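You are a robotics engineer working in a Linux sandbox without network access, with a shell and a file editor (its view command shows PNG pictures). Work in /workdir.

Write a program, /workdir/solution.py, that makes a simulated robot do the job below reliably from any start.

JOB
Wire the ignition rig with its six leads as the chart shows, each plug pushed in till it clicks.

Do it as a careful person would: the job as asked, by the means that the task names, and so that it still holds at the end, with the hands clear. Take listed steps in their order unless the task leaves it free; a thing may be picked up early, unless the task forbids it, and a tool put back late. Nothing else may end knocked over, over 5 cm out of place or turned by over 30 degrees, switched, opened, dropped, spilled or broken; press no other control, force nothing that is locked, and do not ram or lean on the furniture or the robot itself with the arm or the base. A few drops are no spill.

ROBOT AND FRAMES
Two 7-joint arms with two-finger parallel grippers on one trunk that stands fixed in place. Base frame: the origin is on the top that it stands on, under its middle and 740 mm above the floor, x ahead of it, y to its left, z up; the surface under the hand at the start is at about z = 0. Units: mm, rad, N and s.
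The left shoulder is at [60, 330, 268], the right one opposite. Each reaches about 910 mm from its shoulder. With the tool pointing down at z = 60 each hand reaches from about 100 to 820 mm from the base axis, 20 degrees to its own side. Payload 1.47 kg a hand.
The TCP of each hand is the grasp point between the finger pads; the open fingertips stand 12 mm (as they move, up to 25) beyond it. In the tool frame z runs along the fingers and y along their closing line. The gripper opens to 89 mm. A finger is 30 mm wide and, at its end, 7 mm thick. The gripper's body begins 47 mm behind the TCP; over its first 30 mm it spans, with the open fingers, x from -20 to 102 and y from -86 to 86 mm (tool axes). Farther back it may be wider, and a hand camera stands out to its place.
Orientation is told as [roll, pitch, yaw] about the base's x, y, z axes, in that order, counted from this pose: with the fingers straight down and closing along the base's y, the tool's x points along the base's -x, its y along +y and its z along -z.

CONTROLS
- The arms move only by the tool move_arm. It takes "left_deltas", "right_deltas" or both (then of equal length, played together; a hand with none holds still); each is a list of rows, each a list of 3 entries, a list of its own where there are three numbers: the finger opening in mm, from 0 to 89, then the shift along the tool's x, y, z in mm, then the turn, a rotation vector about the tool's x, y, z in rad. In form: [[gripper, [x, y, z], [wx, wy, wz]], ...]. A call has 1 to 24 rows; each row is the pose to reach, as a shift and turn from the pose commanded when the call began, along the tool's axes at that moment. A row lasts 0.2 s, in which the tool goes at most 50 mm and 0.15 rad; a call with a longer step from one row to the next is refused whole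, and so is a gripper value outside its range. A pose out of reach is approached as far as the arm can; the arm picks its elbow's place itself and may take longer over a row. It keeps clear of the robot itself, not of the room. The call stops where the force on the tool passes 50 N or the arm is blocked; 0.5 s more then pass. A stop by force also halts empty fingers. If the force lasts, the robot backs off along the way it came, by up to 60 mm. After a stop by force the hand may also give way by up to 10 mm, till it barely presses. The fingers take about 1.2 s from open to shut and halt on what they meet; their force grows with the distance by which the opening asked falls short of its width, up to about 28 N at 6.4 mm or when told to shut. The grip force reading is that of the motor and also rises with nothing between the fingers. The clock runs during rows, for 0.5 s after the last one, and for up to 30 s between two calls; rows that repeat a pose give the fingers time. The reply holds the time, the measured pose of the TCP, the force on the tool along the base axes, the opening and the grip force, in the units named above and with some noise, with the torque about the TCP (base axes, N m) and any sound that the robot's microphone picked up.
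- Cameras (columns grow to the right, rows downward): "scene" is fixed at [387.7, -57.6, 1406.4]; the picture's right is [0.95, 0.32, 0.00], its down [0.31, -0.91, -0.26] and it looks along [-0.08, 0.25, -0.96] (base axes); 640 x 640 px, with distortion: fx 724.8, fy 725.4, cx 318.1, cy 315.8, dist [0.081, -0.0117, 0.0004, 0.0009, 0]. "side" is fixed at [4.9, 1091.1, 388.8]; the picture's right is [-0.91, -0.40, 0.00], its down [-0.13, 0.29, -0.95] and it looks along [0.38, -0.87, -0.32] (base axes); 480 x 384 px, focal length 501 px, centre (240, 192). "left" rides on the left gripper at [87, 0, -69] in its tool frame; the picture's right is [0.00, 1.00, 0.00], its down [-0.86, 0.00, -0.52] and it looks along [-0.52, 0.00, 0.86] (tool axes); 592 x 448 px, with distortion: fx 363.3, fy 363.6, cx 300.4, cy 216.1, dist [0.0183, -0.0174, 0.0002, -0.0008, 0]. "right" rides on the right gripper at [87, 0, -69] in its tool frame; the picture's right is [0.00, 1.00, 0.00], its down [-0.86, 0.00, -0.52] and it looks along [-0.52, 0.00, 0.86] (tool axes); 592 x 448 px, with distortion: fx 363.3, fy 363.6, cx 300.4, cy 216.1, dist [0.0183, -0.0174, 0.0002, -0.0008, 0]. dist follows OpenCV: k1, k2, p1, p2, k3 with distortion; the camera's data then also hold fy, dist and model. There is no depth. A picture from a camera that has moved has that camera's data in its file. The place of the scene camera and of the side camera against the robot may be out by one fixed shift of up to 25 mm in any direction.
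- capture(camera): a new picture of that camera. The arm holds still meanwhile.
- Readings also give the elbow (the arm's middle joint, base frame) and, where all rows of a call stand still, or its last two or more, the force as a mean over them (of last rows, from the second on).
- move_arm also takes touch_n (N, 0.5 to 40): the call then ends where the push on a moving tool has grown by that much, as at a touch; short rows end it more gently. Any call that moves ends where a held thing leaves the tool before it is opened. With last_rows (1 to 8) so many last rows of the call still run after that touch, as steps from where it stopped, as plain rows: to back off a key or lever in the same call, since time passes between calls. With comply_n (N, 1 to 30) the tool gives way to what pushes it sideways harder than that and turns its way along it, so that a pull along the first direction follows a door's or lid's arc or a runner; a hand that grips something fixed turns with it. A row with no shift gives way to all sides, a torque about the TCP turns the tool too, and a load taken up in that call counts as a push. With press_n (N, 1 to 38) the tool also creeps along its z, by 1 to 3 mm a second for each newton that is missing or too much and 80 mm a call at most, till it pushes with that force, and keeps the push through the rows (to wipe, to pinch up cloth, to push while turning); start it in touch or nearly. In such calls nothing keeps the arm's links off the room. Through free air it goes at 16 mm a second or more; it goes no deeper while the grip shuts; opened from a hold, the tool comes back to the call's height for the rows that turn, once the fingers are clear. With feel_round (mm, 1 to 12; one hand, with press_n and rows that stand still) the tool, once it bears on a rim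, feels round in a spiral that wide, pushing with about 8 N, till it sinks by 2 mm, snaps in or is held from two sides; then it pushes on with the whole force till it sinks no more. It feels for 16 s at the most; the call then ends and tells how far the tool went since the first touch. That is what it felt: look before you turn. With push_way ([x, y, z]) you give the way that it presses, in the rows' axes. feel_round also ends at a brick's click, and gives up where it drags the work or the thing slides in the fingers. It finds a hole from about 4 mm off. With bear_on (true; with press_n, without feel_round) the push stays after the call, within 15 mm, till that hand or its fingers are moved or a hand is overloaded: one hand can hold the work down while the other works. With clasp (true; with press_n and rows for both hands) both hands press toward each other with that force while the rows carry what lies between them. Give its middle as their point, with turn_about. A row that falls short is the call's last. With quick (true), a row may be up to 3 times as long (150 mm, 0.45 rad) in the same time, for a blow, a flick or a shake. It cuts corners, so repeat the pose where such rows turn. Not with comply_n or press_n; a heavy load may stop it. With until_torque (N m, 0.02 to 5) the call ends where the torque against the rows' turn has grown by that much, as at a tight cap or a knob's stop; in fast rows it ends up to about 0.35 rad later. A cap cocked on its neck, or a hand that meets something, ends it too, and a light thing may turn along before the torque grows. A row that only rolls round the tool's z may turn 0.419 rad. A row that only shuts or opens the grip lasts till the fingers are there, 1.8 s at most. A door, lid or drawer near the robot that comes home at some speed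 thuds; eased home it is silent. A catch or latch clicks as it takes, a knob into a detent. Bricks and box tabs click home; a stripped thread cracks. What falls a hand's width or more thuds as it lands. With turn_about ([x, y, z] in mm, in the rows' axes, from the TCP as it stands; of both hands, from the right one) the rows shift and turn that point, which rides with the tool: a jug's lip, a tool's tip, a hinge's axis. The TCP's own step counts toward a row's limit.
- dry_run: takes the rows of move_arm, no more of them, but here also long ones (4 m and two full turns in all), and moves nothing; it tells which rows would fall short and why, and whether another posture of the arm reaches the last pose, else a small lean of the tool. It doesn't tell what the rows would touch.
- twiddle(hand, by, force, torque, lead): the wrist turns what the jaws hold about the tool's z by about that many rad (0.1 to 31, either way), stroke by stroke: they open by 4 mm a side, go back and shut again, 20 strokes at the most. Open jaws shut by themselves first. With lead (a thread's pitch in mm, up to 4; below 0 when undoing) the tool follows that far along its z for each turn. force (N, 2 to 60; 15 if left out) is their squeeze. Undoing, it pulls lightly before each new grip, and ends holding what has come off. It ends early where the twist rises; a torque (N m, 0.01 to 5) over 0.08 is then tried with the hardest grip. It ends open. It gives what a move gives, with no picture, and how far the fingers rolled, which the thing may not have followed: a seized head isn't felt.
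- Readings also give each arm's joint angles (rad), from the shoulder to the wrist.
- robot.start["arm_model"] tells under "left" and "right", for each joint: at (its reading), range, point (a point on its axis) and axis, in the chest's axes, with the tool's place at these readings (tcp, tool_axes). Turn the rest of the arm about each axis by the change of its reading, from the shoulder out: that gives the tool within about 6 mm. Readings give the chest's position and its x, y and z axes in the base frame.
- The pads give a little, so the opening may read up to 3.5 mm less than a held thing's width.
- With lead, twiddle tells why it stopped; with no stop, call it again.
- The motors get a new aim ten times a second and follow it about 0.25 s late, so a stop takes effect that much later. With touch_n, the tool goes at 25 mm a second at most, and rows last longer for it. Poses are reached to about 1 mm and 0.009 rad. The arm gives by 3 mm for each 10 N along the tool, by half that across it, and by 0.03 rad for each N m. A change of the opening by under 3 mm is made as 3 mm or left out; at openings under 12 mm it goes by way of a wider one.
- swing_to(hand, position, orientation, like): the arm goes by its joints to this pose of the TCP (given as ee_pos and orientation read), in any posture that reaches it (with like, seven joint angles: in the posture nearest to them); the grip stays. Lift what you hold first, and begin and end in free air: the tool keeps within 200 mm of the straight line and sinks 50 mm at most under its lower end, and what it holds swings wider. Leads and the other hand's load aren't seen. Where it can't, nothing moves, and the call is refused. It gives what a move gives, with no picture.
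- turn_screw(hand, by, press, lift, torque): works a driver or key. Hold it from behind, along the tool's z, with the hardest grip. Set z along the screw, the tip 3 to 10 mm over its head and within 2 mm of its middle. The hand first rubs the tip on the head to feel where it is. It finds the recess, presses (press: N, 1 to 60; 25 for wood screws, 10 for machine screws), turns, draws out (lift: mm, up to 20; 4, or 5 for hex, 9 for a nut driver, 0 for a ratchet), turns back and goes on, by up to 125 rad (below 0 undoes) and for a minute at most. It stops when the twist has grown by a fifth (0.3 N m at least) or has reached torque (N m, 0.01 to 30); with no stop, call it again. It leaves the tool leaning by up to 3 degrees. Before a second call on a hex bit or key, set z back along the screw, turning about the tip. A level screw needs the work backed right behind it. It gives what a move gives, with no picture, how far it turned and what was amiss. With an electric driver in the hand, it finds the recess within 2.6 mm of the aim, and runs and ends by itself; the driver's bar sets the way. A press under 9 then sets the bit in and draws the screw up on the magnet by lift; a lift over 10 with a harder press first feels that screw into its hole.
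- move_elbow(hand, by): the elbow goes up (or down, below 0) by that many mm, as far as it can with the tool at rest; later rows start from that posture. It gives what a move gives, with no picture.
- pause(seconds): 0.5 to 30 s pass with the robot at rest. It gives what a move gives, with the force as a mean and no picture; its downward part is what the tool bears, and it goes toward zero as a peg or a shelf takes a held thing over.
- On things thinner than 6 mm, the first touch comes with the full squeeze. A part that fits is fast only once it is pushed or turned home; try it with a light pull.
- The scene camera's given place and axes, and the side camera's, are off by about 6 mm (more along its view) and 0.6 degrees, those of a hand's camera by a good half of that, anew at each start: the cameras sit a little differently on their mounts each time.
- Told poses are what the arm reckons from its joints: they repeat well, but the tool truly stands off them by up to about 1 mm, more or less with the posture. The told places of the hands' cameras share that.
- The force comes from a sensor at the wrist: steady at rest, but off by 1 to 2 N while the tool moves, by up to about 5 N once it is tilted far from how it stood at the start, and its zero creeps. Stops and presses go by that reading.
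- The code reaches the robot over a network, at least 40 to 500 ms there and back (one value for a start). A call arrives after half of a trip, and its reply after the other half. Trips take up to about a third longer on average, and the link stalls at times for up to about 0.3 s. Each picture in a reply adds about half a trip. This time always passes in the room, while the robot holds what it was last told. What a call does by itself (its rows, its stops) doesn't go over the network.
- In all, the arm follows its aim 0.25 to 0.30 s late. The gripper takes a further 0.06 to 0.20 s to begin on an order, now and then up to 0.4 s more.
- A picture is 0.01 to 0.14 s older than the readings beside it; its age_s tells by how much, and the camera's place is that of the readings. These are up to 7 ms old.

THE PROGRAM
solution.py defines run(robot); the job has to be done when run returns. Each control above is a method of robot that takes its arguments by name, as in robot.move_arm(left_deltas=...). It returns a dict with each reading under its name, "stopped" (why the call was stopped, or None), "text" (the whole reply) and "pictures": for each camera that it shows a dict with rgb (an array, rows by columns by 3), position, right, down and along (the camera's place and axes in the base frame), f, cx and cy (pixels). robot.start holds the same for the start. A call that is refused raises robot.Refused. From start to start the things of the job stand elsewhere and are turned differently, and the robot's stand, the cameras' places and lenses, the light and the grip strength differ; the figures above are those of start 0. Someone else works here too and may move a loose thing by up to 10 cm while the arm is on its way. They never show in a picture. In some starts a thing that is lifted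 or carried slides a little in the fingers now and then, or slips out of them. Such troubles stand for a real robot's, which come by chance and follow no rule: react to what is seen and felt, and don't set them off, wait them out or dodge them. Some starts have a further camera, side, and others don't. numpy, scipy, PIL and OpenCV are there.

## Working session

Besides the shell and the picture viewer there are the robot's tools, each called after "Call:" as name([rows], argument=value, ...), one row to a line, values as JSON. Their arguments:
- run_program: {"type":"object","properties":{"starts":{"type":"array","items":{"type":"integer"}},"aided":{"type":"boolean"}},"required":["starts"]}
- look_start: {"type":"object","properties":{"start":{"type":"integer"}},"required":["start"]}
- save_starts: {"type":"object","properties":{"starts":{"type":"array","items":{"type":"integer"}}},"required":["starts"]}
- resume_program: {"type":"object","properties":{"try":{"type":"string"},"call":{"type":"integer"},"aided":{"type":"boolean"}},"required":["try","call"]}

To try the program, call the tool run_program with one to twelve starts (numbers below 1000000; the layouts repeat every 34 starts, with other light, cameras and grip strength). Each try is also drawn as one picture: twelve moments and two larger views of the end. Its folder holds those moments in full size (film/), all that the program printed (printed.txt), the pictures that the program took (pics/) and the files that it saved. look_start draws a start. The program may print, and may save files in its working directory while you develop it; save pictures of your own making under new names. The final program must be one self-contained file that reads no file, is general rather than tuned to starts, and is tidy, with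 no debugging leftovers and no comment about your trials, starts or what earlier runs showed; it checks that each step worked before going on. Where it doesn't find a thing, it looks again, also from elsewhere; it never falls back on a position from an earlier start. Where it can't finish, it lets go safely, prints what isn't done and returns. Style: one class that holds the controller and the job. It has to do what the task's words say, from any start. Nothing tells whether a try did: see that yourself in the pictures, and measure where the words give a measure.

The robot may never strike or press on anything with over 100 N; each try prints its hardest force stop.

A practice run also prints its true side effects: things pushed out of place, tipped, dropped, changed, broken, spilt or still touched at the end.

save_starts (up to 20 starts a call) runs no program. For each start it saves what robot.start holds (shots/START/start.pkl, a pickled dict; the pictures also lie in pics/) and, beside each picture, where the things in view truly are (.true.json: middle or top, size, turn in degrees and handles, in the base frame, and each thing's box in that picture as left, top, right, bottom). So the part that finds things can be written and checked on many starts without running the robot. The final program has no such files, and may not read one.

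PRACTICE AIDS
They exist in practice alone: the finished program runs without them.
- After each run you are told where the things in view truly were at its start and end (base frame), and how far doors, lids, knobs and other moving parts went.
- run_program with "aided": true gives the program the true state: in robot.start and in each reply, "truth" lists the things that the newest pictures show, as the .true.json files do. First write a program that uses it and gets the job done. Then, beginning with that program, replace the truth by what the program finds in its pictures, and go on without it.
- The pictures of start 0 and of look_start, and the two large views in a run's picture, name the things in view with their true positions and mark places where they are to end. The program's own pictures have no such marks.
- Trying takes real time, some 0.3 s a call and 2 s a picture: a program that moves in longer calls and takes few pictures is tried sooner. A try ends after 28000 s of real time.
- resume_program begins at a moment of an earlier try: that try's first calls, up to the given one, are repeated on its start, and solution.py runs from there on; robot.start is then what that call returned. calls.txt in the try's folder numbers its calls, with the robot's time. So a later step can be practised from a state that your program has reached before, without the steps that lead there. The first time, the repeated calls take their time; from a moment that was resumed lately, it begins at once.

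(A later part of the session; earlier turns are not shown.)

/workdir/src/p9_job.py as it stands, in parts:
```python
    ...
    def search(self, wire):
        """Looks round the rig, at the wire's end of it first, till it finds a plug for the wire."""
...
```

```bash
cd /workdir; awk '$1>1126' runs/010_start0/printed.txt | grep -v -E "inspect |socket \[|  seated |swing|refined" | cut -c1-420 | sed -n 20,130p
```

```text
1126.5    INSPECTED 4 [nan nan] False
1126.5    INSPECTED D [-0.] False
1126.5    INSPECTED 3 [nan nan] False
1126.5    INSPECTED switch [0.4] False
1126.5    INSPECTED SW [nan 0.5] False
1126.5 plan left red [-48. 157.  43.] to battery slant 35 lean 0 twist -30 back 22 height 121 cost 3.0 (hold 2.0)
1141.7    seen 45 [1.87 1.08 0.29] [3.   2.21] support 0.85 2 pic 161
1144.0    seen 14 [-0.   -0.05 -0.04] [ 0.02 -0.11] support 0.82 3 pic 162
1147.0    at plug [ 0.26 -0.3   1.75] [-1.2 -1.3  4.4]
1148.7    width 14.0 23.4
1153.1    heard pop
1153.1    in hand [-0.14 -0.07 -0.19] 0.74 [-0.26 -0.45 -0.18] [-2. -0.] 0.75 14.0 pic 163 ('truth', array([ 0.38, -0.45, -0.14]), 1)
1155.2    in hand [-0.87 -0.26 -0.69] 0.65 [-1.   -0.63 -0.71] [-2. -0.] 0.67 14.0 pic 164 ('truth', array([-0.72, -0.27, -1.29]), 2)
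1155.2    circling [7 7 7 7 7 7 7 7 7 7 7 7 7 7 7 7 7 7 7 7 7 7 7 7]
1167.9    in hand [ 0.05  0.05 -1.  ] 0.54 [-0.12 -0.19 -1.07] [-2. -2.] 0.55 14.0 pic 165 ('truth', array([ 0.44,  0.26, -0.69]), 3)
1167.9    circling [7 7 7 5 3 5 7 7 7]
1175.8    stop: ['stopped in row 7 (left hand): the force '] [-0.6 -0.5  0.2] [ 0.51 -0.71  7.38] [ 0.15 -0.33  0.05  2.88 -0.64  1.   -0.64]
1175.8    probe (0, 0) depth 0.6 [-0.3  -0.43 -0.32]
1179.8    stop: ['stopped in row 8 (left hand): the force '] [-0.8 -0.7  1.3] [-0.56  0.01  7.38] [ 0.15 -0.33  0.05  2.88 -0.63  1.   -0.65]
1179.8    probe (2.2, 0) depth 0.7 [-1.3   0.36  0.2 ]
1184.0    stop: ['stopped in row 9 (left hand): the force '] [-0.8 -0.7  0.9] [0.48 0.56 6.58] [ 0.14 -0.33  0.05  2.88 -0.65  0.99 -0.64]
1184.0    probe (-2.2, 0) depth 1.4 [-1.1   0.19  0.46]
1184.9    press 1.4 [-1.3  0.2  3.5]
1185.8    press 1.2 [-3.4  1.1 10.5]
1186.6    press 1.1 [-2.4  2.5 13. ]
1190.6    stop: ['stopped in row 8 (left hand): the force '] [-0.7 -0.5  0.6] [-0.06 -0.6   7.28] [ 0.15 -0.34  0.05  2.89 -0.63  1.   -0.64]
1190.6    probe (0, 2) depth 0.7 [-0.7   0.21  0.37]
1194.7    stop: ['stopped in row 7 (left hand): the force '] [-0.4 -1.1  0.4] [-0.12  0.77  7.28] [ 0.15 -0.33  0.05  2.88 -0.64  0.99 -0.65]
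1194.7    probe (0, -2) depth 0.7 [-0.6   0.37 -0.21]
1198.7    stop: ['stopped in row 8 (left hand): the force '] [-0.7 -0.8  1.3] [ 0.67 -0.57  7.28] [ 0.16 -0.33  0.05  2.87 -0.62  1.   -0.65]
1198.7    probe (4.4, 0) depth 0.9 [-1.3   0.69  0.5 ]
1203.4    stop: ['stopped in row 11 (left hand): the force'] [-0.6 -0.4  1.9] [-0.04  0.44  5.18] [ 0.14 -0.33  0.05  2.89 -0.66  0.99 -0.64]
1203.4    probe (-4.4, 0) depth 2.7 [-1.9  -0.27  0.24]
1204.3    press -0.1 [0.2 1.8 5. ]
1205.2    press 3.5 [-1.3  1.3  6.8]
1206.0    press 3.1 [-0.5  0.7  8.4]
1206.9    press 2.4 [-1.5  0.6 11.8]
1207.8    press 1.7 [-2.4  1.1 14.8]
1208.7    heard snap
1208.7    press -1.4 [-0.7  0.   8.6]
1211.5    rise [-0.4  -0.04  0.86] 0.40 1 pic 166 [array([-0.5,  1.5, 14.3])]
1211.5 RESULT battery True 18.8
1216.4 look left [-25. 100.  55.] cost 2.6
1218.3    heard pop
1218.3    ODD STOP ['stops so far: 1, the hardest at 54 N', 'stopped in row 6 (left hand): the force on the tool passed its limit at 54 N (the readings are from after the stop); the commanded pose is now the measured one'] [-0.5 -1.2 -0.8] [ -38.49   78.16 -150.51] [ 0.31 -0.58 -0.02  2.69 -0.43  1.38 -1.22]
1220.2    heard pop, thud
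1226.8    rise [-0.06  0.11  1.58] 1.00 1 pic 169 [array([-0.2, -0.5, 12.3])]
1226.8    rise [0. 0. 0.] 0.00 1 pic 169 []
1226.8    rise [-0.17  0.07  2.28] 0.47 1 pic 169 [array([-0.1,  0. , 14.2])]
1226.8 look left [ -25. -100.   55.] cost 1.6
1233.7    rise [0.02 0.1  1.45] 0.89 3 pic 172 [array([-0.2, -0.8, 12.1])]
1233.7    rise [-0.02  0.15  1.05] 0.80 3 pic 172 [array([ 0. , -0.9, 12.3])]
1233.7    rise [0. 0. 0.] 0.00 2 pic 172 []
1233.7    rise [0.15 0.03 8.49] 0.08 2 pic 172 []
1233.7    rise [-0.18  0.17  1.44] 0.54 3 pic 172 [array([ 0. ,  0.1, 14.3])]
1233.7    rise [-0.14  0.15  0.25] 0.74 2 pic 172 [array([-0.3, -0.7, 11.3])]
1233.7    rise [-0.06  0.05  0.48] 0.53 1 pic 172 [array([-0.1, -0.9, 11.4])]
1233.7    rise [-0.08  0.12  0.33] 0.77 2 pic 172 [array([-0.3, -0.8, 11.4])]
1233.7    rise [-0.09  0.    0.4 ] 0.39 2 pic 172 [array([-0. , -0.9, 11.3])]
1233.7    rise [-0.03  0.08  0.66] 0.80 2 pic 172 []
1233.7    rise [ 0.06 -0.05  0.45] 0.88 1 pic 172 []
1233.7    rise [-0.44  0.15  1.85] 0.63 2 pic 172 [array([ 0. , -0.2, 14. ])]
1233.7    INSPECTED B [1.6 1.4] False
1233.7    INSPECTED 1 [nan  1.] False
1233.7    INSPECTED A [nan nan] True
1233.7    INSPECTED 2 [nan nan] False
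1233.7    INSPECTED 3V [nan nan] False
1233.7    INSPECTED C [nan 0.2] False
1233.7    INSPECTED 4 [nan nan] False
1233.7    INSPECTED D [0.3] False
1233.7    INSPECTED 3 [nan nan] False
1233.7    INSPECTED switch [0.7] False
1233.7    INSPECTED SW [nan 0.5] False
1233.7    INSPECTED battery [nan 1.8] False
1233.7 look left [-47. 150.  30.] cost 0.5
1243.3    plug orange [ 78.2 169.9  47.6] az 122 pitch 1 support 0.91
1243.3    cord [array([19., 50., 41.]), array([-57.,  42.,  41.])] score 0.72 top 98
1243.3    cord [array([-57.,  70.,  41.]), array([-48., 157.,  41.])] score 0.63 top 115
1243.3 look left [-25. 100.  55.] cost 2.3
1253.5    rise [-0.06  0.1   1.54] 1.00 1 pic 178 [array([-0.4, -0.2, 12.3])]
1253.5    rise [-0.18  0.07  2.08] 0.42 1 pic 178 [array([-0.2,  0.2, 14.3])]
1253.5 look left [ -25. -100.   55.] cost 1.3
1260.0    rise [0.07 0.14 1.32] 0.89 3 pic 181 [array([-0.2, -0.9, 12.2])]
1260.0    rise [-0.01  0.22  0.84] 0.78 3 pic 181 [array([-0.1, -0.9, 12.4])]
1260.0    rise [ 0.16 -0.03  8.51] 0.09 2 pic 181 []
1260.0    rise [-0.15  0.23  1.16] 0.54 3 pic 181 [array([-0.1,  0.1, 14.4])]
1260.0    rise [-0.07  0.12  0.27] 0.74 2 pic 181 [array([-0.3, -0.7, 11.4])]
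1260.0    rise [-0.03  0.01  1.08] 0.54 1 pic 181 [array([-0.1, -0.9, 11.4])]
1260.0    rise [-0.03  0.    0.22] 0.75 2 pic 181 [array([-0.3, -0.8, 11.4])]
1260.0    rise [-0.03  0.06 -0.33] 0.34 2 pic 181 [array([-0.1, -0.9, 11.4])]
1260.0    rise [-0.01  0.08  0.67] 0.77 2 pic 181 []
1260.0    rise [ 0.12 -0.1   0.44] 0.88 1 pic 181 []
1260.0    rise [-0.4   0.16  1.75] 0.62 2 pic 181 [array([-0.1, -0.2, 14. ])]
1260.0    INSPECTED B [1.5 1.3] False
1260.0    INSPECTED 1 [nan 0.8] False
1260.0    INSPECTED 2 [nan nan] False
1260.0    INSPECTED 3V [nan nan] False
1260.0    INSPECTED C [nan 0.3] False
1260.0    INSPECTED 4 [nan nan] False
1260.0    INSPECTED D [0.2] False
1260.0    INSPECTED 3 [nan nan] False
1260.0    INSPECTED switch [0.7] False
1260.0    INSPECTED SW [nan 0.4] False
1260.0    INSPECTED battery [nan 1.8] False
1260.0 plan left orange [ 78. 170.  48.] to [-80. 240.   9.] slant -90 lean -22 twist 91 back 106 height 110 cost 10.2 (hold 2.1)
1276.9    at plug [ 0.1  -0.9   0.02] [-0.1 -0.3 -0.5]
1278.4    width 2.8 27.9
1291.8 RESULT None True 2.8
1299.7 look left [ 45. 205.  19.] cost 0.5
1308.7    plug orange [-74.4 229.3   7. ] az -155 pitch 0 support 0.95
1308.7    cord [array([19., 50., 41.]), array([-57.,  42.,  41.])] score 0.69 top 101
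```

```bash
cd /workdir; awk '$1>1555 && $1<2030' runs/010_start11/printed.txt | grep -v -E "inspect |socket \[|  seated |swing|refined|rise \[|  cord|  press" | cut -c1-420 | head -90
```

```text
1558.2    heard snap
1561.0 RESULT SW True 18.7
1566.9 look right [-132. -158.   20.] cost 0.6
1578.6 look right [-25. 100.  55.] cost 2.4
1588.9 look right [ -25. -100.   55.] cost 1.3
1596.2    INSPECTED B [nan 1.1] False
1596.2    INSPECTED 1 [nan 0.3] False
1596.2    INSPECTED A [ 1. nan] False
1596.2    INSPECTED 2 [nan 0.4] False
1596.2    INSPECTED battery [nan 3.3] False
1596.2    INSPECTED 3V [nan 0.7] False
1596.2    INSPECTED C [nan 0.3] False
1596.2    INSPECTED 4 [ nan -0.1] False
1596.2    INSPECTED D [0.4] False
1596.2    INSPECTED 3 [ nan -0.1] False
1596.2    INSPECTED switch [0.2] False
1596.2    INSPECTED SW [-0.5] False
1596.2 plan right red [-48. 158.  44.] to battery slant 35 lean -0 twist 0 back 22 height 110 cost 0.0 (hold 0.0)
1608.9    seen 45 [2.95 0.42 0.26] [4.77 0.39] support 0.71 2 pic 193
1611.6    seen 14 [ 0.06 -1.14 -0.17] [-2.5  -0.03] support 0.71 3 pic 194
1615.2    at plug [-0.29  1.5   2.06] [-0.5  1.   3.3]
1617.0    ODD STOP ['stops so far: 1, the hardest at 50 N', 'stopped in row 1 (right hand): the force on the tool passed its limit at 50 N (the readings are from after the stop); the commanded pose is now the measured one'] [-2.4  4.9  3. ] [-1.49  3.9   4.06] [ 0.72  0.14  0.47  2.37 -0.51  1.13 -0.42]
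1617.0    width 5.4 18.2
1621.1 look right [-48. 158.  22.] cost 0.6
1631.0    plug red [-30.6 141.8  48.6] az -52 pitch 6 support 0.52
1631.0 plan right red [-31. 142.  49.] to battery slant 35 lean 0 twist 30 back 22 height 110 cost 1.0 (hold 0.6)
1648.1    seen 45 [0.49 1.63 1.15] [5.28 1.42] support 0.43 2 pic 199
1650.9 look right [-31. 142.  25.] cost 0.2
1658.7 look right [-130.  260.    0.] cost 1.2
1674.2    plug red [-47.  154.2  69.9] az -49 pitch 25 support 0.73
1674.2 plan right red [-47. 154.  70.] to battery slant 35 lean 0 twist -30 back 22 height 110 cost 0.2 (hold 0.0)
1688.7    seen 45 [0.17 0.07 1.6 ] [-0.05 -1.85] support 0.00 2 pic 207
1691.6 look right [-47. 154.  35.] cost 0.3
1700.0 look right [-130.  260.    0.] cost 1.2
1715.2    plug red [-61.7 173.2  84.3] az 128 pitch -32 support 0.66
1715.2 plan right red [-62. 173.  84.] to [ 40. 320.   9.] slant 90 lean -0 twist -53 back 33 height 110 cost 2.8 (hold 0.0)
1727.6    seen 45 [-0.18  0.29  2.07] [0.31 2.17] support 0.00 2 pic 215
1730.4 look right [-62. 173.  42.] cost 0.2
1739.2 look right [-130.  260.    0.] cost 0.3
1749.1    plug red [-39.1 156.3  47.1] az -2 pitch 69 support 0.64
1749.1 plan right red [-39. 156.  47.] to battery slant 35 lean 21 twist 0 back 22 height 170 cost 0.6 (hold 0.4)
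1762.7    seen 45 [-0.77 -0.5  -9.41] [  3.67 -21.24] support 0.61 2 pic 223
1765.5 look right [-39. 156.  24.] cost 0.6
1777.1 look right [-130.  260.    0.] cost 1.2
1791.9    plug red [-46.9 154.2  70.2] az -50 pitch 22 support 0.69
1791.9 plan right red [-47. 154.  70.] to battery slant 45 lean 41 twist 90 back 24 height 170 cost 1.4 (hold 1.0)
1807.0    seen 45 [ 3.2  -1.18 -1.16] [-8.92  2.75] support 0.20 2 pic 231
1809.9 look right [-47. 154.  35.] cost 0.3
1818.9    plug red [-30.7 141.4  48.5] az -51 pitch 6 support 0.61
1818.9 plan right red [-31. 141.  49.] to battery slant -45 lean 0 twist -30 back 24 height 110 cost 1.9 (hold 1.5)
1834.5    seen 45 [ 1.11  2.95 -2.5 ] [  1.37 -14.41] support 0.23 2 pic 236
1837.4 look right [-31. 141.  24.] cost 0.6
1846.2 look right [-130.  260.    0.] cost 0.8
1856.8 look right [ 60. 310.   0.] cost 0.6
1865.4    plug red [-50.7 148.2  51.9] az -105 pitch 65 support 0.59
1865.4 plan right red [-51. 148.  52.] to battery slant 35 lean 0 twist 30 back 22 height 110 cost 0.1 (hold 0.0)
1878.0    seen 45 [-2.19  4.24 -5.78] [  7.01 -14.71] support 0.30 2 pic 247
1880.9 look right [-51. 148.  26.] cost 0.3
1890.2 look right [-130.  260.    0.] cost 1.1
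1905.5    plug red [-62.4 172.6  84.9] az 130 pitch -33 support 0.65
1905.5 plan right red [-62. 173.  85.] to [-40. 320.   9.] slant -90 lean -19 twist -37 back 33 height 110 cost 3.1 (hold 0.3)
1920.1    seen 45 [-1.58 -2.91 -0.51] [-4.55 -1.18] support 0.17 2 pic 255
1922.9 look right [-62. 173.  43.] cost 0.6
1933.0 look right [-130.  260.    0.] cost 1.3
1943.5    plug red [-40.6 162.5  44.6] az 61 pitch 67 support 0.71
1943.5 plan right red [-41. 162.  45.] to battery slant 35 lean 0 twist -50 back 22 height 110 cost 0.3 (hold 0.0)
1956.5    seen 45 [-2.47 -5.37 -3.54] [-15.14  -2.11] support 0.65 2 pic 263
1959.2    seen 14 [-0.08 -1.08  0.26] [-2.12  0.42] support 0.70 3 pic 264
1962.9    at plug [-0.92 -0.85  0.03] [-0.2 -0.2 -0.4]
1964.4    width 12.9 28.1
1968.9    heard pop
1968.9    in hand [ 1.1  -0.01  0.12] 0.53 [ 1.55 -2.75  0.29] [-3.  1.] 0.54 13.3 pic 265 ('truth', array([ 2.05, -2.56, -0.67]), 5)
1970.9    in hand [1.14 0.05 0.03] 0.52 [ 1.64 -2.22  0.28] [-1.  1.] 0.56 13.3 pic 266 ('truth', array([ 1.97, -2.76, -0.74]), 5)
1970.9    circling [7 7 7 7 7 7 7 7 7 7 7 7 7 7 7 7 7 7 7 7 7 7 6 7]
1984.1    in hand [ 1.27 -0.    0.11] 0.49 [ 1.71 -3.13  0.16] [-4.  0.] 0.52 13.3 pic 267 ('truth', array([ 1.93, -2.42, -0.48]), 5)
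1984.1    circling [7 7 7 7 6 4 6 7 7]
1992.8    stop: ['stops so far: 1, the hardest at 50 N', 'stopped in row 7 (right hand): the force'] [-0.2 -0.1  0.2] [0.1  0.04 9.71] [ 0.82  0.3   0.1   2.11 -0.07  1.35 -0.02]
1992.8    probe (0, 0) depth -1.8 [-0.7  -0.11  0.19]
1997.3    stop: ['stops so far: 1, the hardest at 50 N', 'stopped in row 8 (right hand): the force'] [-0.3 -0.8  1.5] [ 0.19 -0.1   7.41] [ 0.82  0.31  0.1   2.1  -0.06  1.34 -0.03]
1997.3    probe (2.2, 0) depth 0.6 [-2.   -0.42  0.28]
2001.6    stop: ['stops so far: 1, the hardest at 50 N', 'stopped in row 6 (right hand): the force'] [ 0.2 -0.2 -0.3] [-0.89  0.57  9.61] [ 0.82  0.3   0.1   2.11 -0.07  1.35 -0.02]
2001.6    probe (-2.2, 0) depth -1.7 [-0.4  -0.    0.36]
2005.8    stop: ['stops so far: 1, the hardest at 50 N', 'stopped in row 6 (right hand): the force'] [-0.3 -0.6 -0.1] [ 0.03 -0.76  9.61] [ 0.82  0.3   0.1   2.11 -0.07  1.35 -0.03]
2005.8    probe (0, 2) depth -1.7 [-0.7  -0.33  0.22]
2010.8    stop: ['stops so far: 1, the hardest at 50 N', 'stopped in row 9 (right hand): the force'] [ 2.1 -0.1 -2.4] [ 1.07 -0.07  6.81] [ 0.82  0.3   0.11  2.12 -0.06  1.33 -0.02]
2010.8    probe (0, -2) depth 1.4 [1.7  1.3  1.78]
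2018.2    heard snap
2020.5 RESULT battery True 19.0
2025.8 look right [-25. 100.  55.] cost 2.7
```

```bash
cd /workdir; grep -h INSPECTED runs/010_start*/printed.txt | grep True; for s in 1 3 4 5 6 7 15; do echo == $s; grep INSPECTED runs/010_start$s/printed.txt | tail -12 | awk '{$1="";$2=""; printf "%s;", $0} END {print ""}'; done
```

```text
1233.7    INSPECTED A [nan nan] True
1401.6    INSPECTED 2 [nan nan] True
== 1
  B [ nan -0.4] False;  A [0.2 0.5] False;  2 [ nan -0.5] False;  battery [nan 0.8] False;  3V [ nan -0.1] False;  C [nan 0.6] False;  4 [nan 0.9] False;  D [-0.3] False;  3 [nan 0.] False;  switch [-0.2] False;  SW [nan 0.2] False;  1 [nan 0.3] False;
== 3
  B [1.4 nan] False;  1 [-0.4 nan] False;  A [0.4] False;  2 [0.5 nan] False;  battery [0.8] False;  3V [-1.] False;  C [0.2 nan] False;  4 [1.9 nan] False;  3 [1.7 nan] False;  switch [1.1 2.7] False;  SW [1.6 nan] False;  D [-0.6 1. ] False;
== 4
  B [0.6] False;  1 [ nan -0.3] False;  A [0.7 0.6] False;  2 [nan 0.4] False;  battery [1.1 0.6] False;  3V [nan 0.7] False;  C [0.2] False;  4 [nan] False;  D [0.4] False;  3 [nan nan] False;  switch [-0.] False;  SW [0.7] False;
== 5
  B [0.1 0.1] False;  1 [nan] False;  A [-0. 0.] False;  2 [nan] False;  battery [1.4] False;  3V [nan] False;  C [0.] False;  4 [nan] False;  D [nan] False;  3 [nan 0.6] False;  switch [nan] False;  SW [nan] False;
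== 6
  B [nan 0.6] False;  1 [nan 0.2] False;  A [-0. 0.2] False;  2 [nan nan] False;  battery [-0. nan] False;  3V [ nan -0.2] False;  C [nan 0.3] False;  4 [nan 1.5] False;  D [0.1] False;  3 [nan nan] False;  switch [-0.1] False;  SW [-1.2] False;
== 7
  B [-0.5 0.5] False;  1 [nan -0.] False;  A [nan 0.2] False;  2 [nan 0.3] False;  battery [1.5 0.8] False;  3V [ nan -0.1] False;  C [0.7] False;  4 [nan] False;  D [1.] False;  3 [nan nan] False;  switch [0.9] False;  SW [nan] False;
== 15
  B [0.4 0.1] False;  1 [nan 0.1] False;  battery [-0.3 0.8] False;  3V [ 0.1 -0.1] False;  C [ 0.7 -0.2] False;  4 [0.4 nan] False;  D [0.4 0.1] False;  3 [-0.1 -0.6] False;  switch [ 0.1 -0.9] False;  SW [nan nan] False;  A [0.1 0.5] False;  2 [-0.4 -0.6] False;
```

```bash
cd /workdir; F='inspect |socket \[|  seated |swing|refined|  cord|  press|circling'; awk '$1>1285 && $1<1356' runs/010_start3/printed.txt | grep -v -E "$F" | grep -E "INSPECTED D|plan|seen|at plug|width|heard|in hand|probe|RESULT|rise.*pic 1[6-9]" | cut -c1-250 | tail -22; echo; awk '$1>1255 && $1<1325' runs/010_start15/printed.txt | grep -v -E "$F" | cut -c1-250 | head -50
```

```text
1295.4    rise [-0.04 -0.12 -0.01] 0.86 3 pic 189 [array([-1.4, -0.1, 11.7])]
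1295.4    rise [ 0.17 -0.07  0.23] 0.85 3 pic 189 [array([-1.2, -0.1, 12.2])]
1295.4    rise [-0.05  0.12  0.88] 0.69 2 pic 189 [array([-1. ,  0.2, 12.3])]
1295.4    rise [ 0.02 -0.06  0.67] 0.67 2 pic 189 []
1295.4    rise [0.34 0.05 0.48] 0.77 3 pic 189 []
1302.0    rise [-0.21 -0.3   0.01] 0.55 1 pic 192 [array([-1.2, -0.2, 11.3])]
1302.0    rise [-0.02 -0.21  2.53] 0.94 2 pic 192 [array([-0.2,  0. , 13.3])]
1302.0    rise [-0.12 -0.08  2.1 ] 0.58 2 pic 192 []
1302.0    INSPECTED D [2.5] False
1302.0 plan left orange [  19. -150.   44.] to D slant 35 lean 0 twist 0 back 22 height 110 cost 0.0 (hold 0.0)
1315.1    seen 45 [-0.83  1.37  0.01] [-2.74 -0.02] support 0.83 2 pic 194
1317.0    seen 14 [ 1.04 -0.93  0.27] [3.63 0.42] support 0.66 3 pic 195
1319.7    at plug [0.08 0.08 0.25] [ 0.8 -1.3  1. ]
1320.9    width 13.1 29.1
1325.1    heard pop
1325.1    in hand [ 0.34  0.13 -0.27] 0.38 [3.98 1.83 0.16] [1. 1.] 0.71 13.1 pic 196 ('truth', array([ 4.18, -0.19,  1.  ]), 3)
1326.1    in hand [-0.07 -0.06  0.22] 0.63 [-0.01 -0.55  0.22] [-0. -0.] 0.65 13.1 pic 197 ('truth', array([-0.12, -1.54,  0.7 ]), 2)
1338.5    in hand [-0.3  -0.18  0.17] 0.68 [-0.26 -0.71  0.17] [-1. -0.] 0.68 13.1 pic 198 ('truth', array([ 0.38, -1.41,  0.64]), 1)
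1347.9    probe (0, 0) depth 7.9 [-0.9  -0.47  0.35]
1352.7    heard snap
1354.5    rise [ 0.01 -0.11  0.5 ] 0.91 1 pic 199 [array([-1.2, -0. , 11.5])]
1354.5 RESULT D True 19.2

1257.4    stop: ['stopped in row 9 (right hand): the force'] [0.  0.2 1.9] [-0.09 -0.41  4.9 ] [-0.21 -0.04  0.04  2.61  1.07  0.94  0.71]
1257.4    shoulder at 4.9 7.5 [-0.1 -0.3  1.7]
1263.1    heard snap
1263.1    shoulder end -0.3 7.5 [-2.5 -1.1 12.6]
1265.1    rise [-0.16  0.07 -0.18] 0.60 1 pic 185 []
1265.1 RESULT SW True 18.5
1269.4    stop: ['stopped in row 9 (right hand): the force'] [ 0.1  0.7 -0.5] [ 0.41  0.7  -5.4 ] [-0.25 -0.21 -0.01  2.58  0.91  1.09  0.88]
1269.4 look right [ -48. -156.   27.] cost 0.5
1271.0    heard pop
1278.5 look right [-25. 100.  55.] cost 2.3
1287.0    rise [-0.12 -0.01  0.95] 0.75 1 pic 191 [array([ 0.3,  2.1, 14.4])]
1287.0    rise [ 0.04 -0.05  0.1 ] 0.88 1 pic 191 [array([ 1.9,  1.3, 12.6])]
1287.0 look right [ -25. -100.   55.] cost 1.3
1293.0    rise [-0.05  0.14  0.24] 0.90 3 pic 194 [array([ 1. ,  1.4, 12.5])]
1293.0    rise [-0.13  0.11 -0.09] 0.87 3 pic 194 [array([ 1.2,  1.3, 12.3])]
1293.0    rise [-0.06 -0.09  0.82] 0.79 2 pic 194 [array([ 0. ,  1.5, 14.1])]
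1293.0    rise [-0.35 -0.08 -0.23] 0.58 3 pic 194 [array([ 1. ,  1.5, 14.3])]
1293.0    rise [0.08 0.17 0.83] 0.60 2 pic 194 [array([ 1.8,  1.2, 12.4])]
1293.0    rise [ 0.19 -0.03  1.02] 0.52 1 pic 194 [array([ 1.9,  0.8, 12.2])]
1293.0    rise [-0.19  0.26  1.03] 0.82 2 pic 194 [array([ 1. ,  1.9, 12.4])]
1293.0    rise [-0.13  0.13 -0.78] 0.85 2 pic 194 [array([ 0.7,  1. , 12.2])]
1293.0    rise [ 0.04  0.16 -0.3 ] 0.57 2 pic 194 []
1293.0    rise [0. 0. 0.] 0.00 1 pic 194 []
1293.0    INSPECTED B [nan 0.2] False
1293.0    INSPECTED 1 [ nan -0.1] False
1293.0    INSPECTED battery [0.9 0.8] False
1293.0    INSPECTED 3V [ nan -0.2] False
1293.0    INSPECTED C [0.1 0.8] False
1293.0    INSPECTED 4 [nan nan] False
1293.0    INSPECTED D [1.] False
1293.0    INSPECTED 3 [ nan -0.8] False
1293.0    INSPECTED switch [-0.3] False
1293.0    INSPECTED SW [nan] False
1293.0 plan right orange [-25. 276.   8.] to [-80. 280.  10.] slant -70 lean -0 twist -52 back 31 height 50 cost 3.0 (hold 0.7)
1309.0    seen 45 [-0.23 -0.   -0.11] [-0.    0.06] support 0.83 2 pic 196
1311.0    seen 14 [-0.1  -0.    0.02] [0.   0.04] support 0.84 3 pic 197
1313.7    at plug [0.15 0.48 0.29] [ 0.   0.2 -0.2]
1315.1    width 12.7 27.7
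1322.3 RESULT None True 12.7
```

```bash
cd /workdir; ls runs/010_start15/ | grep -v pkl; ls runs/010_start15/film; ls runs/010_start15/pics | tail -5; cat shot.py; F='inspect |socket \[|  seated |swing|refined|  cord|  press|circling'; awk '$1>880 && $1<920' runs/010_start3/printed.txt | grep -v -E "inspect |socket \[|  seated |swing|refined|  cord|circling" | cut -c1-200 | tail -14; grep "seated D" runs/010_start3/printed.txt; awk '$1>930 && $1<967' runs/010_start4/printed.txt | grep -v -E "inspect |socket \[|  seated |swing|refined|  cord|circling" | cut -c1-200 | tail -14;  grep "seated 3 " runs/010_start4/printed.txt
```

```text
calls.txt
film
film.png
pics
printed.txt
solution.py
00_0s.png
01_40s.png
02_99s.png
03_147s.png
04_242s.png
05_334s.png
06_526s.png
07_726s.png
08_907s.png
09_1058s.png
10_1304s.png
11_1518s.png
927_right.png
929_right.json
929_right.png
931_right.json
931_right.png
import sys,glob,cv2,numpy as np
run=sys.argv[1]
fs=sorted(f for f in glob.glob(f'/workdir/runs/{run}/pics/*.png') if not f.split('/')[-1].startswith('000'))
ims=[]
for k in sys.argv[2:]:
    im=cv2.imread(fs[int(k)-1]); cv2.putText(im,k+' '+fs[int(k)-1].split('/')[-1],(5,20),0,0.6,(0,255,255),2); ims.append(im)
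while len(ims)%3: ims.append(ims[0]*0)
cv2.imwrite('/workdir/v/shot.png',np.vstack([np.hstack(ims[i:i+3]) for i in range(0,len(ims),3)]))
 902.1    press 2.3 [-1.4  3.1 17.9]
 902.9    press 1.3 [-2.1  2.8 19.3]
 903.7    press -1.5 [ 0.3  1.3 14.8]
 904.5    rise [0.07 0.15 1.98] 0.39 1 pic 135 [array([-0. ,  0.7, 13.3])]
 909.0    shoulder width 8.0 [-0.4 -0.3 -0.2]
 912.4    shoulder at 1.3 8.0 [-0.1  0.3  2.6]
 913.2    press 4.1 [-1.   1.6  6.7]
 914.0    press 3.9 [-0.7  1.8  9.7]
 914.7    press 3.8 [-1.3  2.9 13.6]
 916.1    heard snap
 916.1    press 2.2 [-0.8  2.2 14.8]
 916.1    shoulder end -0.8 7.0 [-0.8  2.2 14.8]
 918.0    rise [0.14 0.33 1.31] 0.74 1 pic 136 [array([-0. ,  0.7, 12.3])]
 918.0 RESULT D True 19.2
 932.0    seated D [ 0.44  0.45 -0.38] 0.87 3
 983.8    seated D [0.87 0.12 1.76] 0.88 3
 992.8    seated D [1.03 0.32 1.43] 0.88 3
1066.9    seated D [ 0.46 -0.2   2.82] 0.78 3
1179.8    seated D [ 1.46 -0.42  0.5 ] 0.88 3
1219.7    seated D [1.27 0.16 1.69] 0.89 3
1285.1    seated D [ 1.18 -0.42  1.26] 0.89 3
1379.8    seated D [ 0.37 -0.32  0.33] 0.75 3
 948.1    press 0.2 [ 0.2  0.6 18.9]
 949.0    press -0.1 [ 0.4  1.  23.9]
 950.0    rise [-0.23 -0.2   2.22] 0.54 1 pic 130 [array([-0.5, -0.2, 13.4])]
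 954.9    shoulder width 8.1 [ 0.1  0.7 -0.2]
 958.3    shoulder at 1.6 8.5 [ 0.3 -0.2  6.1]
 959.2    press 4.5 [-0.2  0.3 11.7]
 960.1    press 4.1 [ 0.5  0.7 14.5]
 961.0    press 3.8 [ 1.   0.2 16.8]
 961.9    press 3.5 [ 1.5  0.9 20.4]
 963.3    heard snap
 963.3    press 3.0 [ 1.   0.3 23.3]
 963.3    shoulder end 0.0 6.8 [ 1.   0.3 23.3]
 965.2    rise [-0.63 -0.28  1.7 ] 0.68 1 pic 131 [array([-0.5, -0.2, 13.4])]
 965.2 RESULT 3 True 18.9
1039.0    seated 3 [0.81 0.98 1.55] 0.69 3
1091.8    seated 3 [ 0.08 -0.12  2.42] 0.86 3
1166.4    seated 3 [-0.02 -0.39  2.44] 0.89 3
1212.2    seated 3 [-0.01 -0.07  2.54] 0.87 3
1328.4    seated 3 [0.14 0.22 2.01] 0.75 3
1408.1    seated 3 [ 0.38 -0.39  2.38] 0.54 3
```

```bash
cd /workdir; cat > t_snap.py <<'E'
import re,glob,sys
rows=[]
for f in sorted(glob.glob('runs/0[01][09]_start*/printed.txt')+glob.glob('runs/01[1-9]_start*/printed.txt')):
    if f.split('/')[1][:3] not in sys.argv[1:]: continue
    L=open(f).read().split('\n')
    for i,l in enumerate(L):
        if 'heard snap' in l:
            def pr(j):
                m=re.search(r'(press|shoulder at) (\S+) .*\[(.*)\]',L[j]); 
                return (float(m[2]),float(m[3].split()[-1])) if m else None
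            a,b=pr(i-1),pr(i+1)
            sh=any('shoulder' in x for x in L[i-8:i+4])
            r=None
            for x in L[i:i+6]:
                m=re.search(r'rise \[(.*?)\] (\S+) \d pic \d+ \[(.*)\]',x)
                if m: 
                    t=re.search(r'\[(.*?)\]',m[3]); r=(float(m[1].split()[2]),float(m[2]),float(t[1].split(',')[2]) if t else None); break
            res=[x for x in L[i:i+8] if 'RESULT' in x or 'AGAIN' in x]
            rows.append((f.split('/')[1],l.split()[0],a,b,sh,r,' '.join(res[0].split()[1:3]) if res else ''))
import numpy as np
for r in rows:
    a,b=r[2],r[3]
    odd = r[4] or not a or not b or a[0]-b[0]<2.2 or (r[5] and r[5][0]>1.0)
    if odd: print(*r)
print(len(rows))
n=[r for r in rows if r[2] and r[3] and not r[4]]
print('jump',np.percentile([r[2][0]-r[3][0] for r in n],[0,5,25,50,75,100]).round(1),'df',np.percentile([r[3][1]-r[2][1] for r in n],[0,5,25,50,75,95,100]).round(1),'peak',np.percentile([r[2][1] for r in n],[0,5,25,50,75,95,100]).round(1))
print('rise',np.percentile([r[5][0] for r in n if r[5] and r[5][1]>0.55],[0,5,25,50,75,95,100]).round(1))
E
python t_snap.py 009 010
```

```text
009_start31 136.4 (0.2, 7.9) (-1.2, 8.2) False None RESULT 1
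009_start31 217.7 (6.0, 21.7) (5.5, 23.1) True None RESULT A
010_start0 84.0 (3.0, 11.9) (0.0, 8.5) False (1.12, 0.87, 12.6) RESULT B
010_start0 364.6 (5.5, 13.5) (3.0, 7.6) True None RESULT 2
010_start1 418.2 (-0.1, 8.2) None False (0.99, 0.82, 11.5) RESULT A
010_start1 799.9 (2.6, 13.0) (-0.4, 8.2) False (1.16, 0.84, 12.6) RESULT C
010_start1 869.4 (2.3, 15.7) (-1.3, 8.1) False (1.35, 0.61, 11.9) RESULT 4
010_start11 1469.0 (1.7, 16.7) (-1.6, 11.7) False (1.21, 0.23, None) RESULT switch
010_start15 1263.1 (4.0, 9.5) (2.7, 12.6) True (-0.18, 0.6, None) RESULT SW
010_start2 176.5 (2.7, 14.4) (0.2, 8.1) False (1.33, 0.92, 12.5) RESULT 1
010_start2 440.7 (0.5, 8.8) (-1.5, 8.1) False (-0.17, 0.79, 11.5) RESULT 2
010_start2 518.5 (3.5, 13.8) (0.7, 8.3) False (3.13, 0.56, 14.5) AGAIN True
010_start2 663.4 (2.6, 14.0) (-0.6, 8.1) False (1.06, 0.65, 14.7) RESULT battery
010_start3 164.3 (5.5, 13.9) None True (-0.34, 0.94, 11.4) RESULT 1
010_start3 326.4 (6.0, 14.5) (2.3, 8.3) True None RESULT 2
010_start3 916.1 (3.8, 13.6) (2.2, 14.8) True (1.31, 0.74, 12.3) RESULT D
010_start3 1164.4 (2.9, 13.3) (-0.5, 8.2) False (1.04, 0.8, None) RESULT switch
010_start4 963.3 (3.5, 20.4) (3.0, 23.3) True (1.7, 0.68, 13.4) RESULT 3
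010_start6 918.3 (5.0, 15.8) (1.0, 9.7) True (-0.28, 0.74, 11.2) RESULT 4
145
jump [1.4 2.8 3.3 3.6 3.9 4.5] df [-8.5 -6.8 -6.3 -5.8 -5.  -2.1  2.4] peak [ 7.9 10.9 13.7 14.4 15.2 16.4 19.7]
rise [-1.  -0.4 -0.2  0.1  0.5  1.1  3.1]
```

```bash
cd /workdir; python shot.py 010_start15 184 185 186 187 188 189; grep -n "INSPECTED\|seated SW\|seated switch" runs/010_start15/printed.txt | tail -22 | cut -c1-100
```

```text
643:1293.0    INSPECTED B [nan 0.2] False
644:1293.0    INSPECTED 1 [ nan -0.1] False
645:1293.0    INSPECTED battery [0.9 0.8] False
646:1293.0    INSPECTED 3V [ nan -0.2] False
647:1293.0    INSPECTED C [0.1 0.8] False
648:1293.0    INSPECTED 4 [nan nan] False
649:1293.0    INSPECTED D [1.] False
650:1293.0    INSPECTED 3 [ nan -0.8] False
651:1293.0    INSPECTED switch [-0.3] False
652:1293.0    INSPECTED SW [nan] False
811:1514.9    INSPECTED B [0.4 0.1] False
812:1514.9    INSPECTED 1 [nan 0.1] False
813:1514.9    INSPECTED battery [-0.3  0.8] False
814:1514.9    INSPECTED 3V [ 0.1 -0.1] False
815:1514.9    INSPECTED C [ 0.7 -0.2] False
816:1514.9    INSPECTED 4 [0.4 nan] False
817:1514.9    INSPECTED D [0.4 0.1] False
818:1514.9    INSPECTED 3 [-0.1 -0.6] False
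819:1514.9    INSPECTED switch [ 0.1 -0.9] False
820:1514.9    INSPECTED SW [nan nan] False
821:1514.9    INSPECTED A [0.1 0.5] False
822:1514.9    INSPECTED 2 [-0.4 -0.6] False
```

View /workdir/v/shot.png

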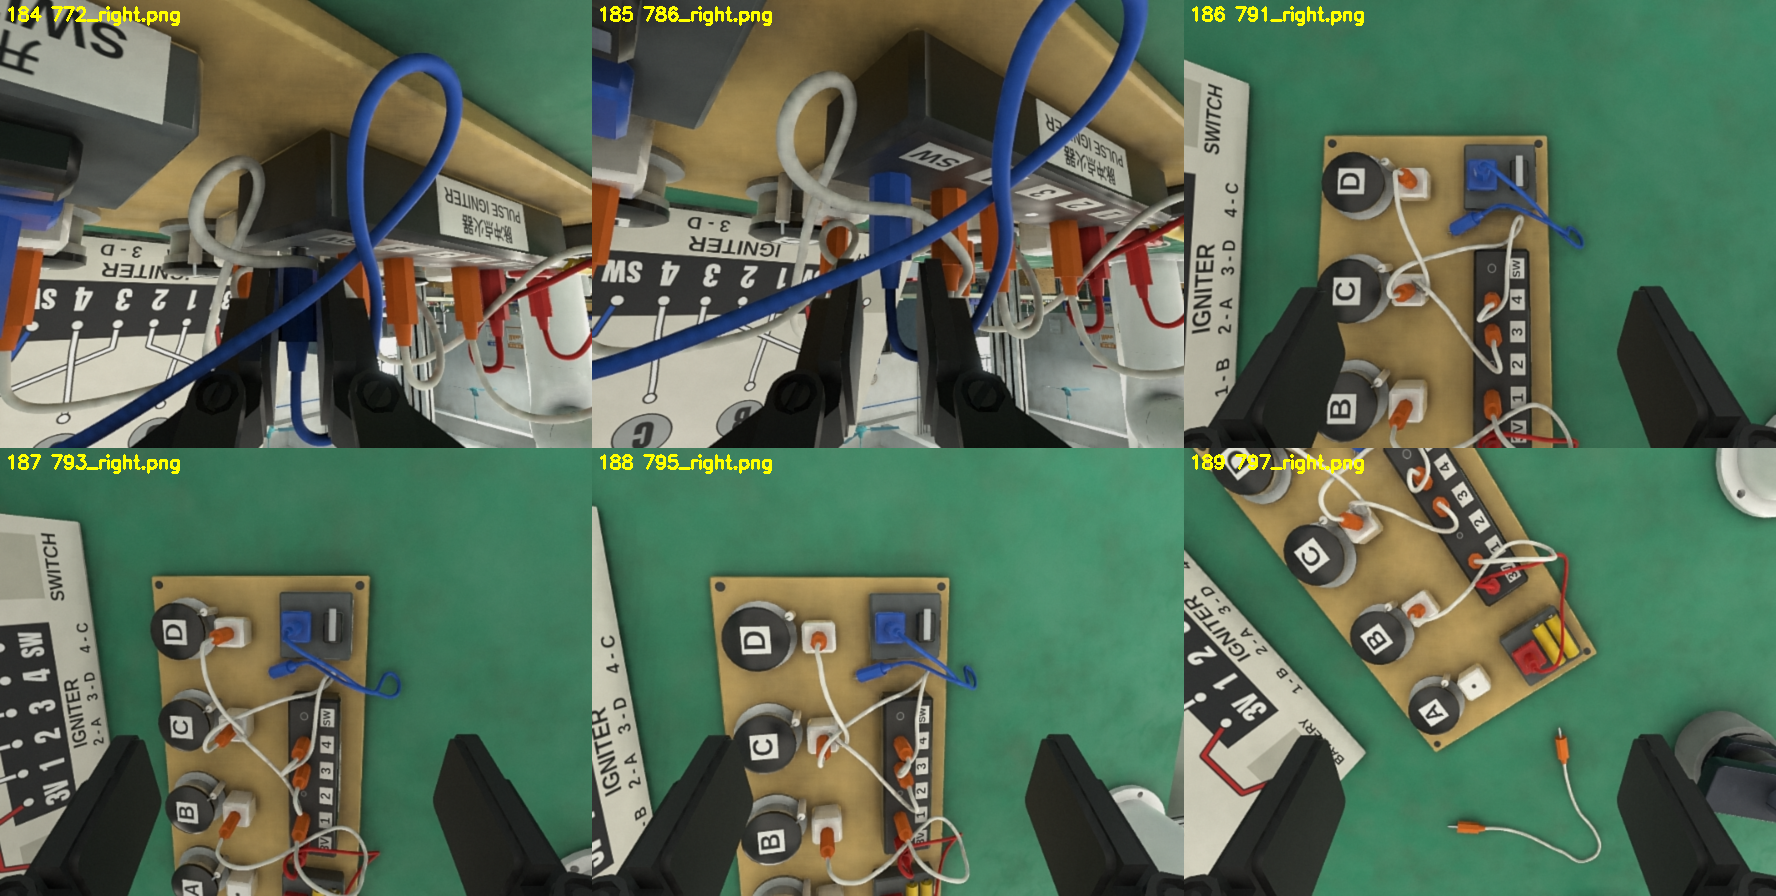

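```bash
cd /workdir; F='inspect |socket \[|  seated |swing|refined|  press|circling|in hand|probe|stop: '; awk '$1>443 && $1<800' runs/010_start2/printed.txt | grep -v -E "$F" | cut -c1-200 | head -90; cat show.py t_np.py
```

```text
 443.5    rise [ 0.05  0.   -0.17] 0.79 1 pic 64 [array([ 0.7, -0.1, 11.5])]
 443.5 RESULT 2 True 19.3
 449.3 look left [ 44. 154.  20.] cost 0.7
 458.6    plug red [-109.7  250.2    7.3] az -64 pitch -0 support 0.87
 458.6    plug red [-147.1  231.3    7.3] az -64 pitch -0 support 0.85
 458.6    cord [array([19., 50., 41.]), array([-57.,  42.,  41.])] score 0.65 top 102
 458.6    cord [array([-110.,  250.,    7.]), array([-147.,  231.,    7.])] score 0.62 top 6
 458.6 plan left red [-110.  250.    7.] to battery slant 35 lean -0 twist 50 back 22 height 110 cost 1.1 (hold 0.5)
 471.0    seen 45 [ 1.08  0.   -0.13] [ 0.   -0.32] support 0.89 2 pic 69
 473.7    seen 14 [ 0.03  0.   -0.06] [ 0.   -0.03] support 0.90 3 pic 70
 477.5    at plug [-0.33 -0.09  0.36] [-0.3 -1.  -0.8]
 479.2    width 12.9 23.5
 518.5    heard snap
 521.1    rise [-0.12 -0.    3.13] 0.56 1 pic 74 [array([-0.5,  0.6, 14.5])]
 524.2    AGAIN True
 527.3    heard pop
 570.6    rise [0.01 0.09 0.79] 0.25 1 pic 78 [array([-6.4,  1.5, 14.5])]
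 576.4    shoulder width 8.4 [ 0.   0.1 -0.1]
 579.1    shoulder at -0.3 8.4 [-0.1  0.3  0.1]
 581.5    shoulder end -3.5 8.4 [0.  0.2 0.3]
 583.9    rise [-0.01 -0.04  0.13] 0.02 1 pic 79 []
 588.1    AGAIN False
 588.1 RESULT battery False 0.0
 594.8 look left [-87. 192.  21.] cost 0.9
 604.5    plug red [-145.7  209.6    7.3] az 112 pitch 0 support 0.88
 604.5    plug red [-73.1 219.1   7.8] az 111 pitch 39 support 0.87
 604.5    cord [array([-73., 219.,   8.]), array([-146.,  210.,    7.])] score 0.79 top 67
 604.5    cord [array([19., 50., 41.]), array([-57.,  42.,  41.])] score 0.65 top 102
 604.5 plan left red [-73. 219.   8.] to battery slant 35 lean -17 twist -10 back 22 height 110 cost 0.5 (hold 0.5)
 619.5    seen 45 [-0.15  0.09  0.27] [-0.67  0.08] support 0.88 2 pic 84
 622.1    seen 14 [ 0.1  -0.05  0.03] [ 0.91 -0.1 ] support 0.89 3 pic 85
 625.7    at plug [-0.69 -0.61 -0.18] [-0.1  0.1 -0.7]
 627.2    width 13.2 24.7
 663.4    heard snap
 665.8    rise [-0.07 -0.06  1.06] 0.65 1 pic 89 [array([-0. , -0.1, 14.7])]
 665.8 RESULT battery True 19.3
 671.3 look left [-95. 193.  21.] cost 0.9
 681.6    plug red [-150.6  208.2    7.3] az 121 pitch 0 support 0.90
 681.6    cord [array([-48., 157.,  41.]), array([-151.,  208.,    7.])] score 0.72 top 106
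 681.6    cord [array([-57.,  14.,  41.]), array([ 19., 150.,  41.])] score 0.70 top 103
 681.6    cord [array([19., 50., 41.]), array([-57.,  42.,  41.])] score 0.52 top 102
 681.6 NO PLAN ('red', 'battery', '3V') 1
 681.6 look left [  60. -310.    0.] cost 1.0
 698.2    plug orange [  34.3 -324.6    7.3] az 59 pitch 0 support 0.93
 698.2    plug orange [  -1.8 -303.1    7.3] az 59 pitch 0 support 0.93
 698.2    plug orange [ 171.4 -287.6    7.3] az 107 pitch 0 support 0.92
 698.2    plug orange [ 131.2 -300.     7.3] az 107 pitch 0 support 0.93
 698.2    plug blue [-108.6 -276.5    7.3] az 74 pitch 0 support 0.88
 698.2    plug blue [ -68.4 -288.4    7.3] az 74 pitch 0 support 0.88
 698.2    cord [array([ 171., -288.,    7.]), array([ 131., -300.,    7.])] score 0.91 top 6
 698.2    cord [array([ -68., -288.,    7.]), array([-109., -277.,    7.])] score 0.82 top 8
 698.2    cord [array([  34., -325.,    7.]), array([  -2., -303.,    7.])] score 0.80 top 9
 698.2    cord [array([-48., 157.,  41.]), array([-151.,  208.,    7.])] score 0.72 top 106
 698.2    cord [array([-57.,  14.,  41.]), array([ 19., 150.,  41.])] score 0.70 top 103
 698.2    cord [array([19., 50., 41.]), array([-57.,  42.,  41.])] score 0.52 top 102
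 698.2 plan right orange [ 131. -300.    7.] to C slant 35 lean 0 twist 100 back 22 height 110 cost 1.3 (hold 0.5)
 706.3 look right [ 0.  0. 40.] cost 2.7
 713.6 rig [329.64 250.06  -0.87   0.  ] [18, 19, 18] {'left': array([-1.46,  0.02,  1.35, -0.  , -0.  , -0.  ]), 'right': array([-0.12, -1.1 , -8.84, -0.  ,  0.  ,  0.  ])}
 724.4    seen 45 [-0.05 -0.    0.17] [ 0.   -0.04] support 0.92 2 pic 100
 727.0    seen 14 [-0.1   0.    0.02] [0.   0.01] support 0.92 3 pic 101
 730.7    at plug [-0.14  0.16 -0.14] [-1.3 -1.5  0.4]
 732.4    width 12.9 23.7
 775.6    ODD STOP [] [-2.4 -4.4 15.4] [ 0.93  2.2  10.5 ] [ 1.12  0.43  0.01  2.07 -1.25  0.39 -1.36]
 777.9    heard snap
 780.6    rise [ 0.   -0.16  0.26] 0.91 1 pic 105 [array([ 0.4, -1.4, 11.7])]
 780.6 RESULT C True 19.3
 786.1    ODD STOP [] [-1.2 -0.6  0. ] [ 0.24 -1.63 -9.6 ] [ 1.07  0.21  0.11  2.14 -0.97  0.49 -1.64]
 786.1 look right [  86. -173.   21.] cost 0.6
 797.8    plug orange [ 158.4 -229.3    7.3] az -73 pitch 0 support 0.92
 797.8    plug orange [  -1.9 -303.7    7.3] az 59 pitch 0 support 0.93
 797.8    plug orange [  34.3 -325.2    7.3] az 59 pitch 0 support 0.92
 797.8    plug blue [-108.6 -277.3    7.3] az 74 pitch 0 support 0.86
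 797.8    cord [array([  -2., -304.,    7.]), array([  34., -325.,    7.])] score 0.81 top 8
 797.8    cord [array([ 158., -229.,    7.]), array([ 19., -50.,  41.])] score 0.80 top 99
 797.8    cord [array([-48., 158.,  41.]), array([-151.,  208.,    7.])] score 0.72 top 106
 797.8    cord [array([-57.,  14.,  41.]), array([ 19., 150.,  41.])] score 0.70 top 103
 797.8    cord [array([ -68., -288.,    7.]), array([-109., -277.,    7.])] score 0.65 top 8
 797.8    cord [array([19., 50., 41.]), array([-57.,  42.,  41.])] score 0.52 top 102
 797.8 NO PLAN ('orange', 'C', '4') 1
 797.8 plan right orange [  34. -325.    7.] to D slant 35 lean 0 twist 30 back 22 height 110 cost 1.5 (hold 0.5)
from dev import *
# show.py run start stock : the last three pictures of that stock with what is known drawn in
run,n=sys.argv[1],int(sys.argv[2]); ims=[]
for k in map(int,sys.argv[3:]):
    w=restore(run,n,k); F=[f for f in sorted(glob.glob(f'runs/{run}_start{n}/pics/*.png')) if '/000_' not in f][k-3:k]
    for f in F[:int(os.environ.get('NV',2))] if (os:=__import__('os')) else 0:
        v=w.make_view(f[:-4].split('_')[-1],load(f[:-4])); im=cv2.resize(cv2.imread(f),None,fx=1.5,fy=1.5,interpolation=cv2.INTER_CUBIC)
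        for c in w.cords:
            for p in w.project(v,c.points)*1.5: cv2.circle(im,tuple(map(int,p)),1,(255,0,255),-1)
        for p in w.loose:
            a,b=(w.project(v,[p.front,p.front-28*p.axis])*1.5).astype(int); cv2.arrowedLine(im,tuple(b),tuple(a),(0,255,255),1)
        ims.append(im)
mont(ims,2,'v/show.png')
from dev import *
run=sys.argv[1]
for n in map(int,sys.argv[2:]):
    stocks=sorted(glob.glob(f'runs/{run}_start{n}/stock*'))
    L=open(f'runs/{run}_start{n}/printed.txt').read().split('\n')
    cnt=0; 
    for i,l in enumerate(L):
        if re.match(r' *[\d.]+    (plug|seated|cord) ',l) and not re.match(r' *[\d.]+    (plug|seated|cord) ',L[i-1]): cnt+=1
        if 'NO PLAN' in l:
            wire=eval(l.split('NO PLAN')[1].split(')')[0]+')'); k=int(stocks[cnt-1][-7:-4]); w=restore(run,n,k)
            so=[s for s in wire[1:] if s not in w.seated][0]
            w.loose=[p for p in w.loose if w.has_room(p) and not (run=='008' and p.axis[2]<-0.9)]
            print(n,k,wire,so,[desc(w,p) for p in w.candidates(wire)]); t=time.time()
            for P in w.choices(w.candidates(wire),so):
                print('   ',len(P),'%.1fs'%(time.time()-t),[pdesc(w,x) for x in sorted(P,key=lambda p:p.cost)[:1]]); t=time.time()
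```

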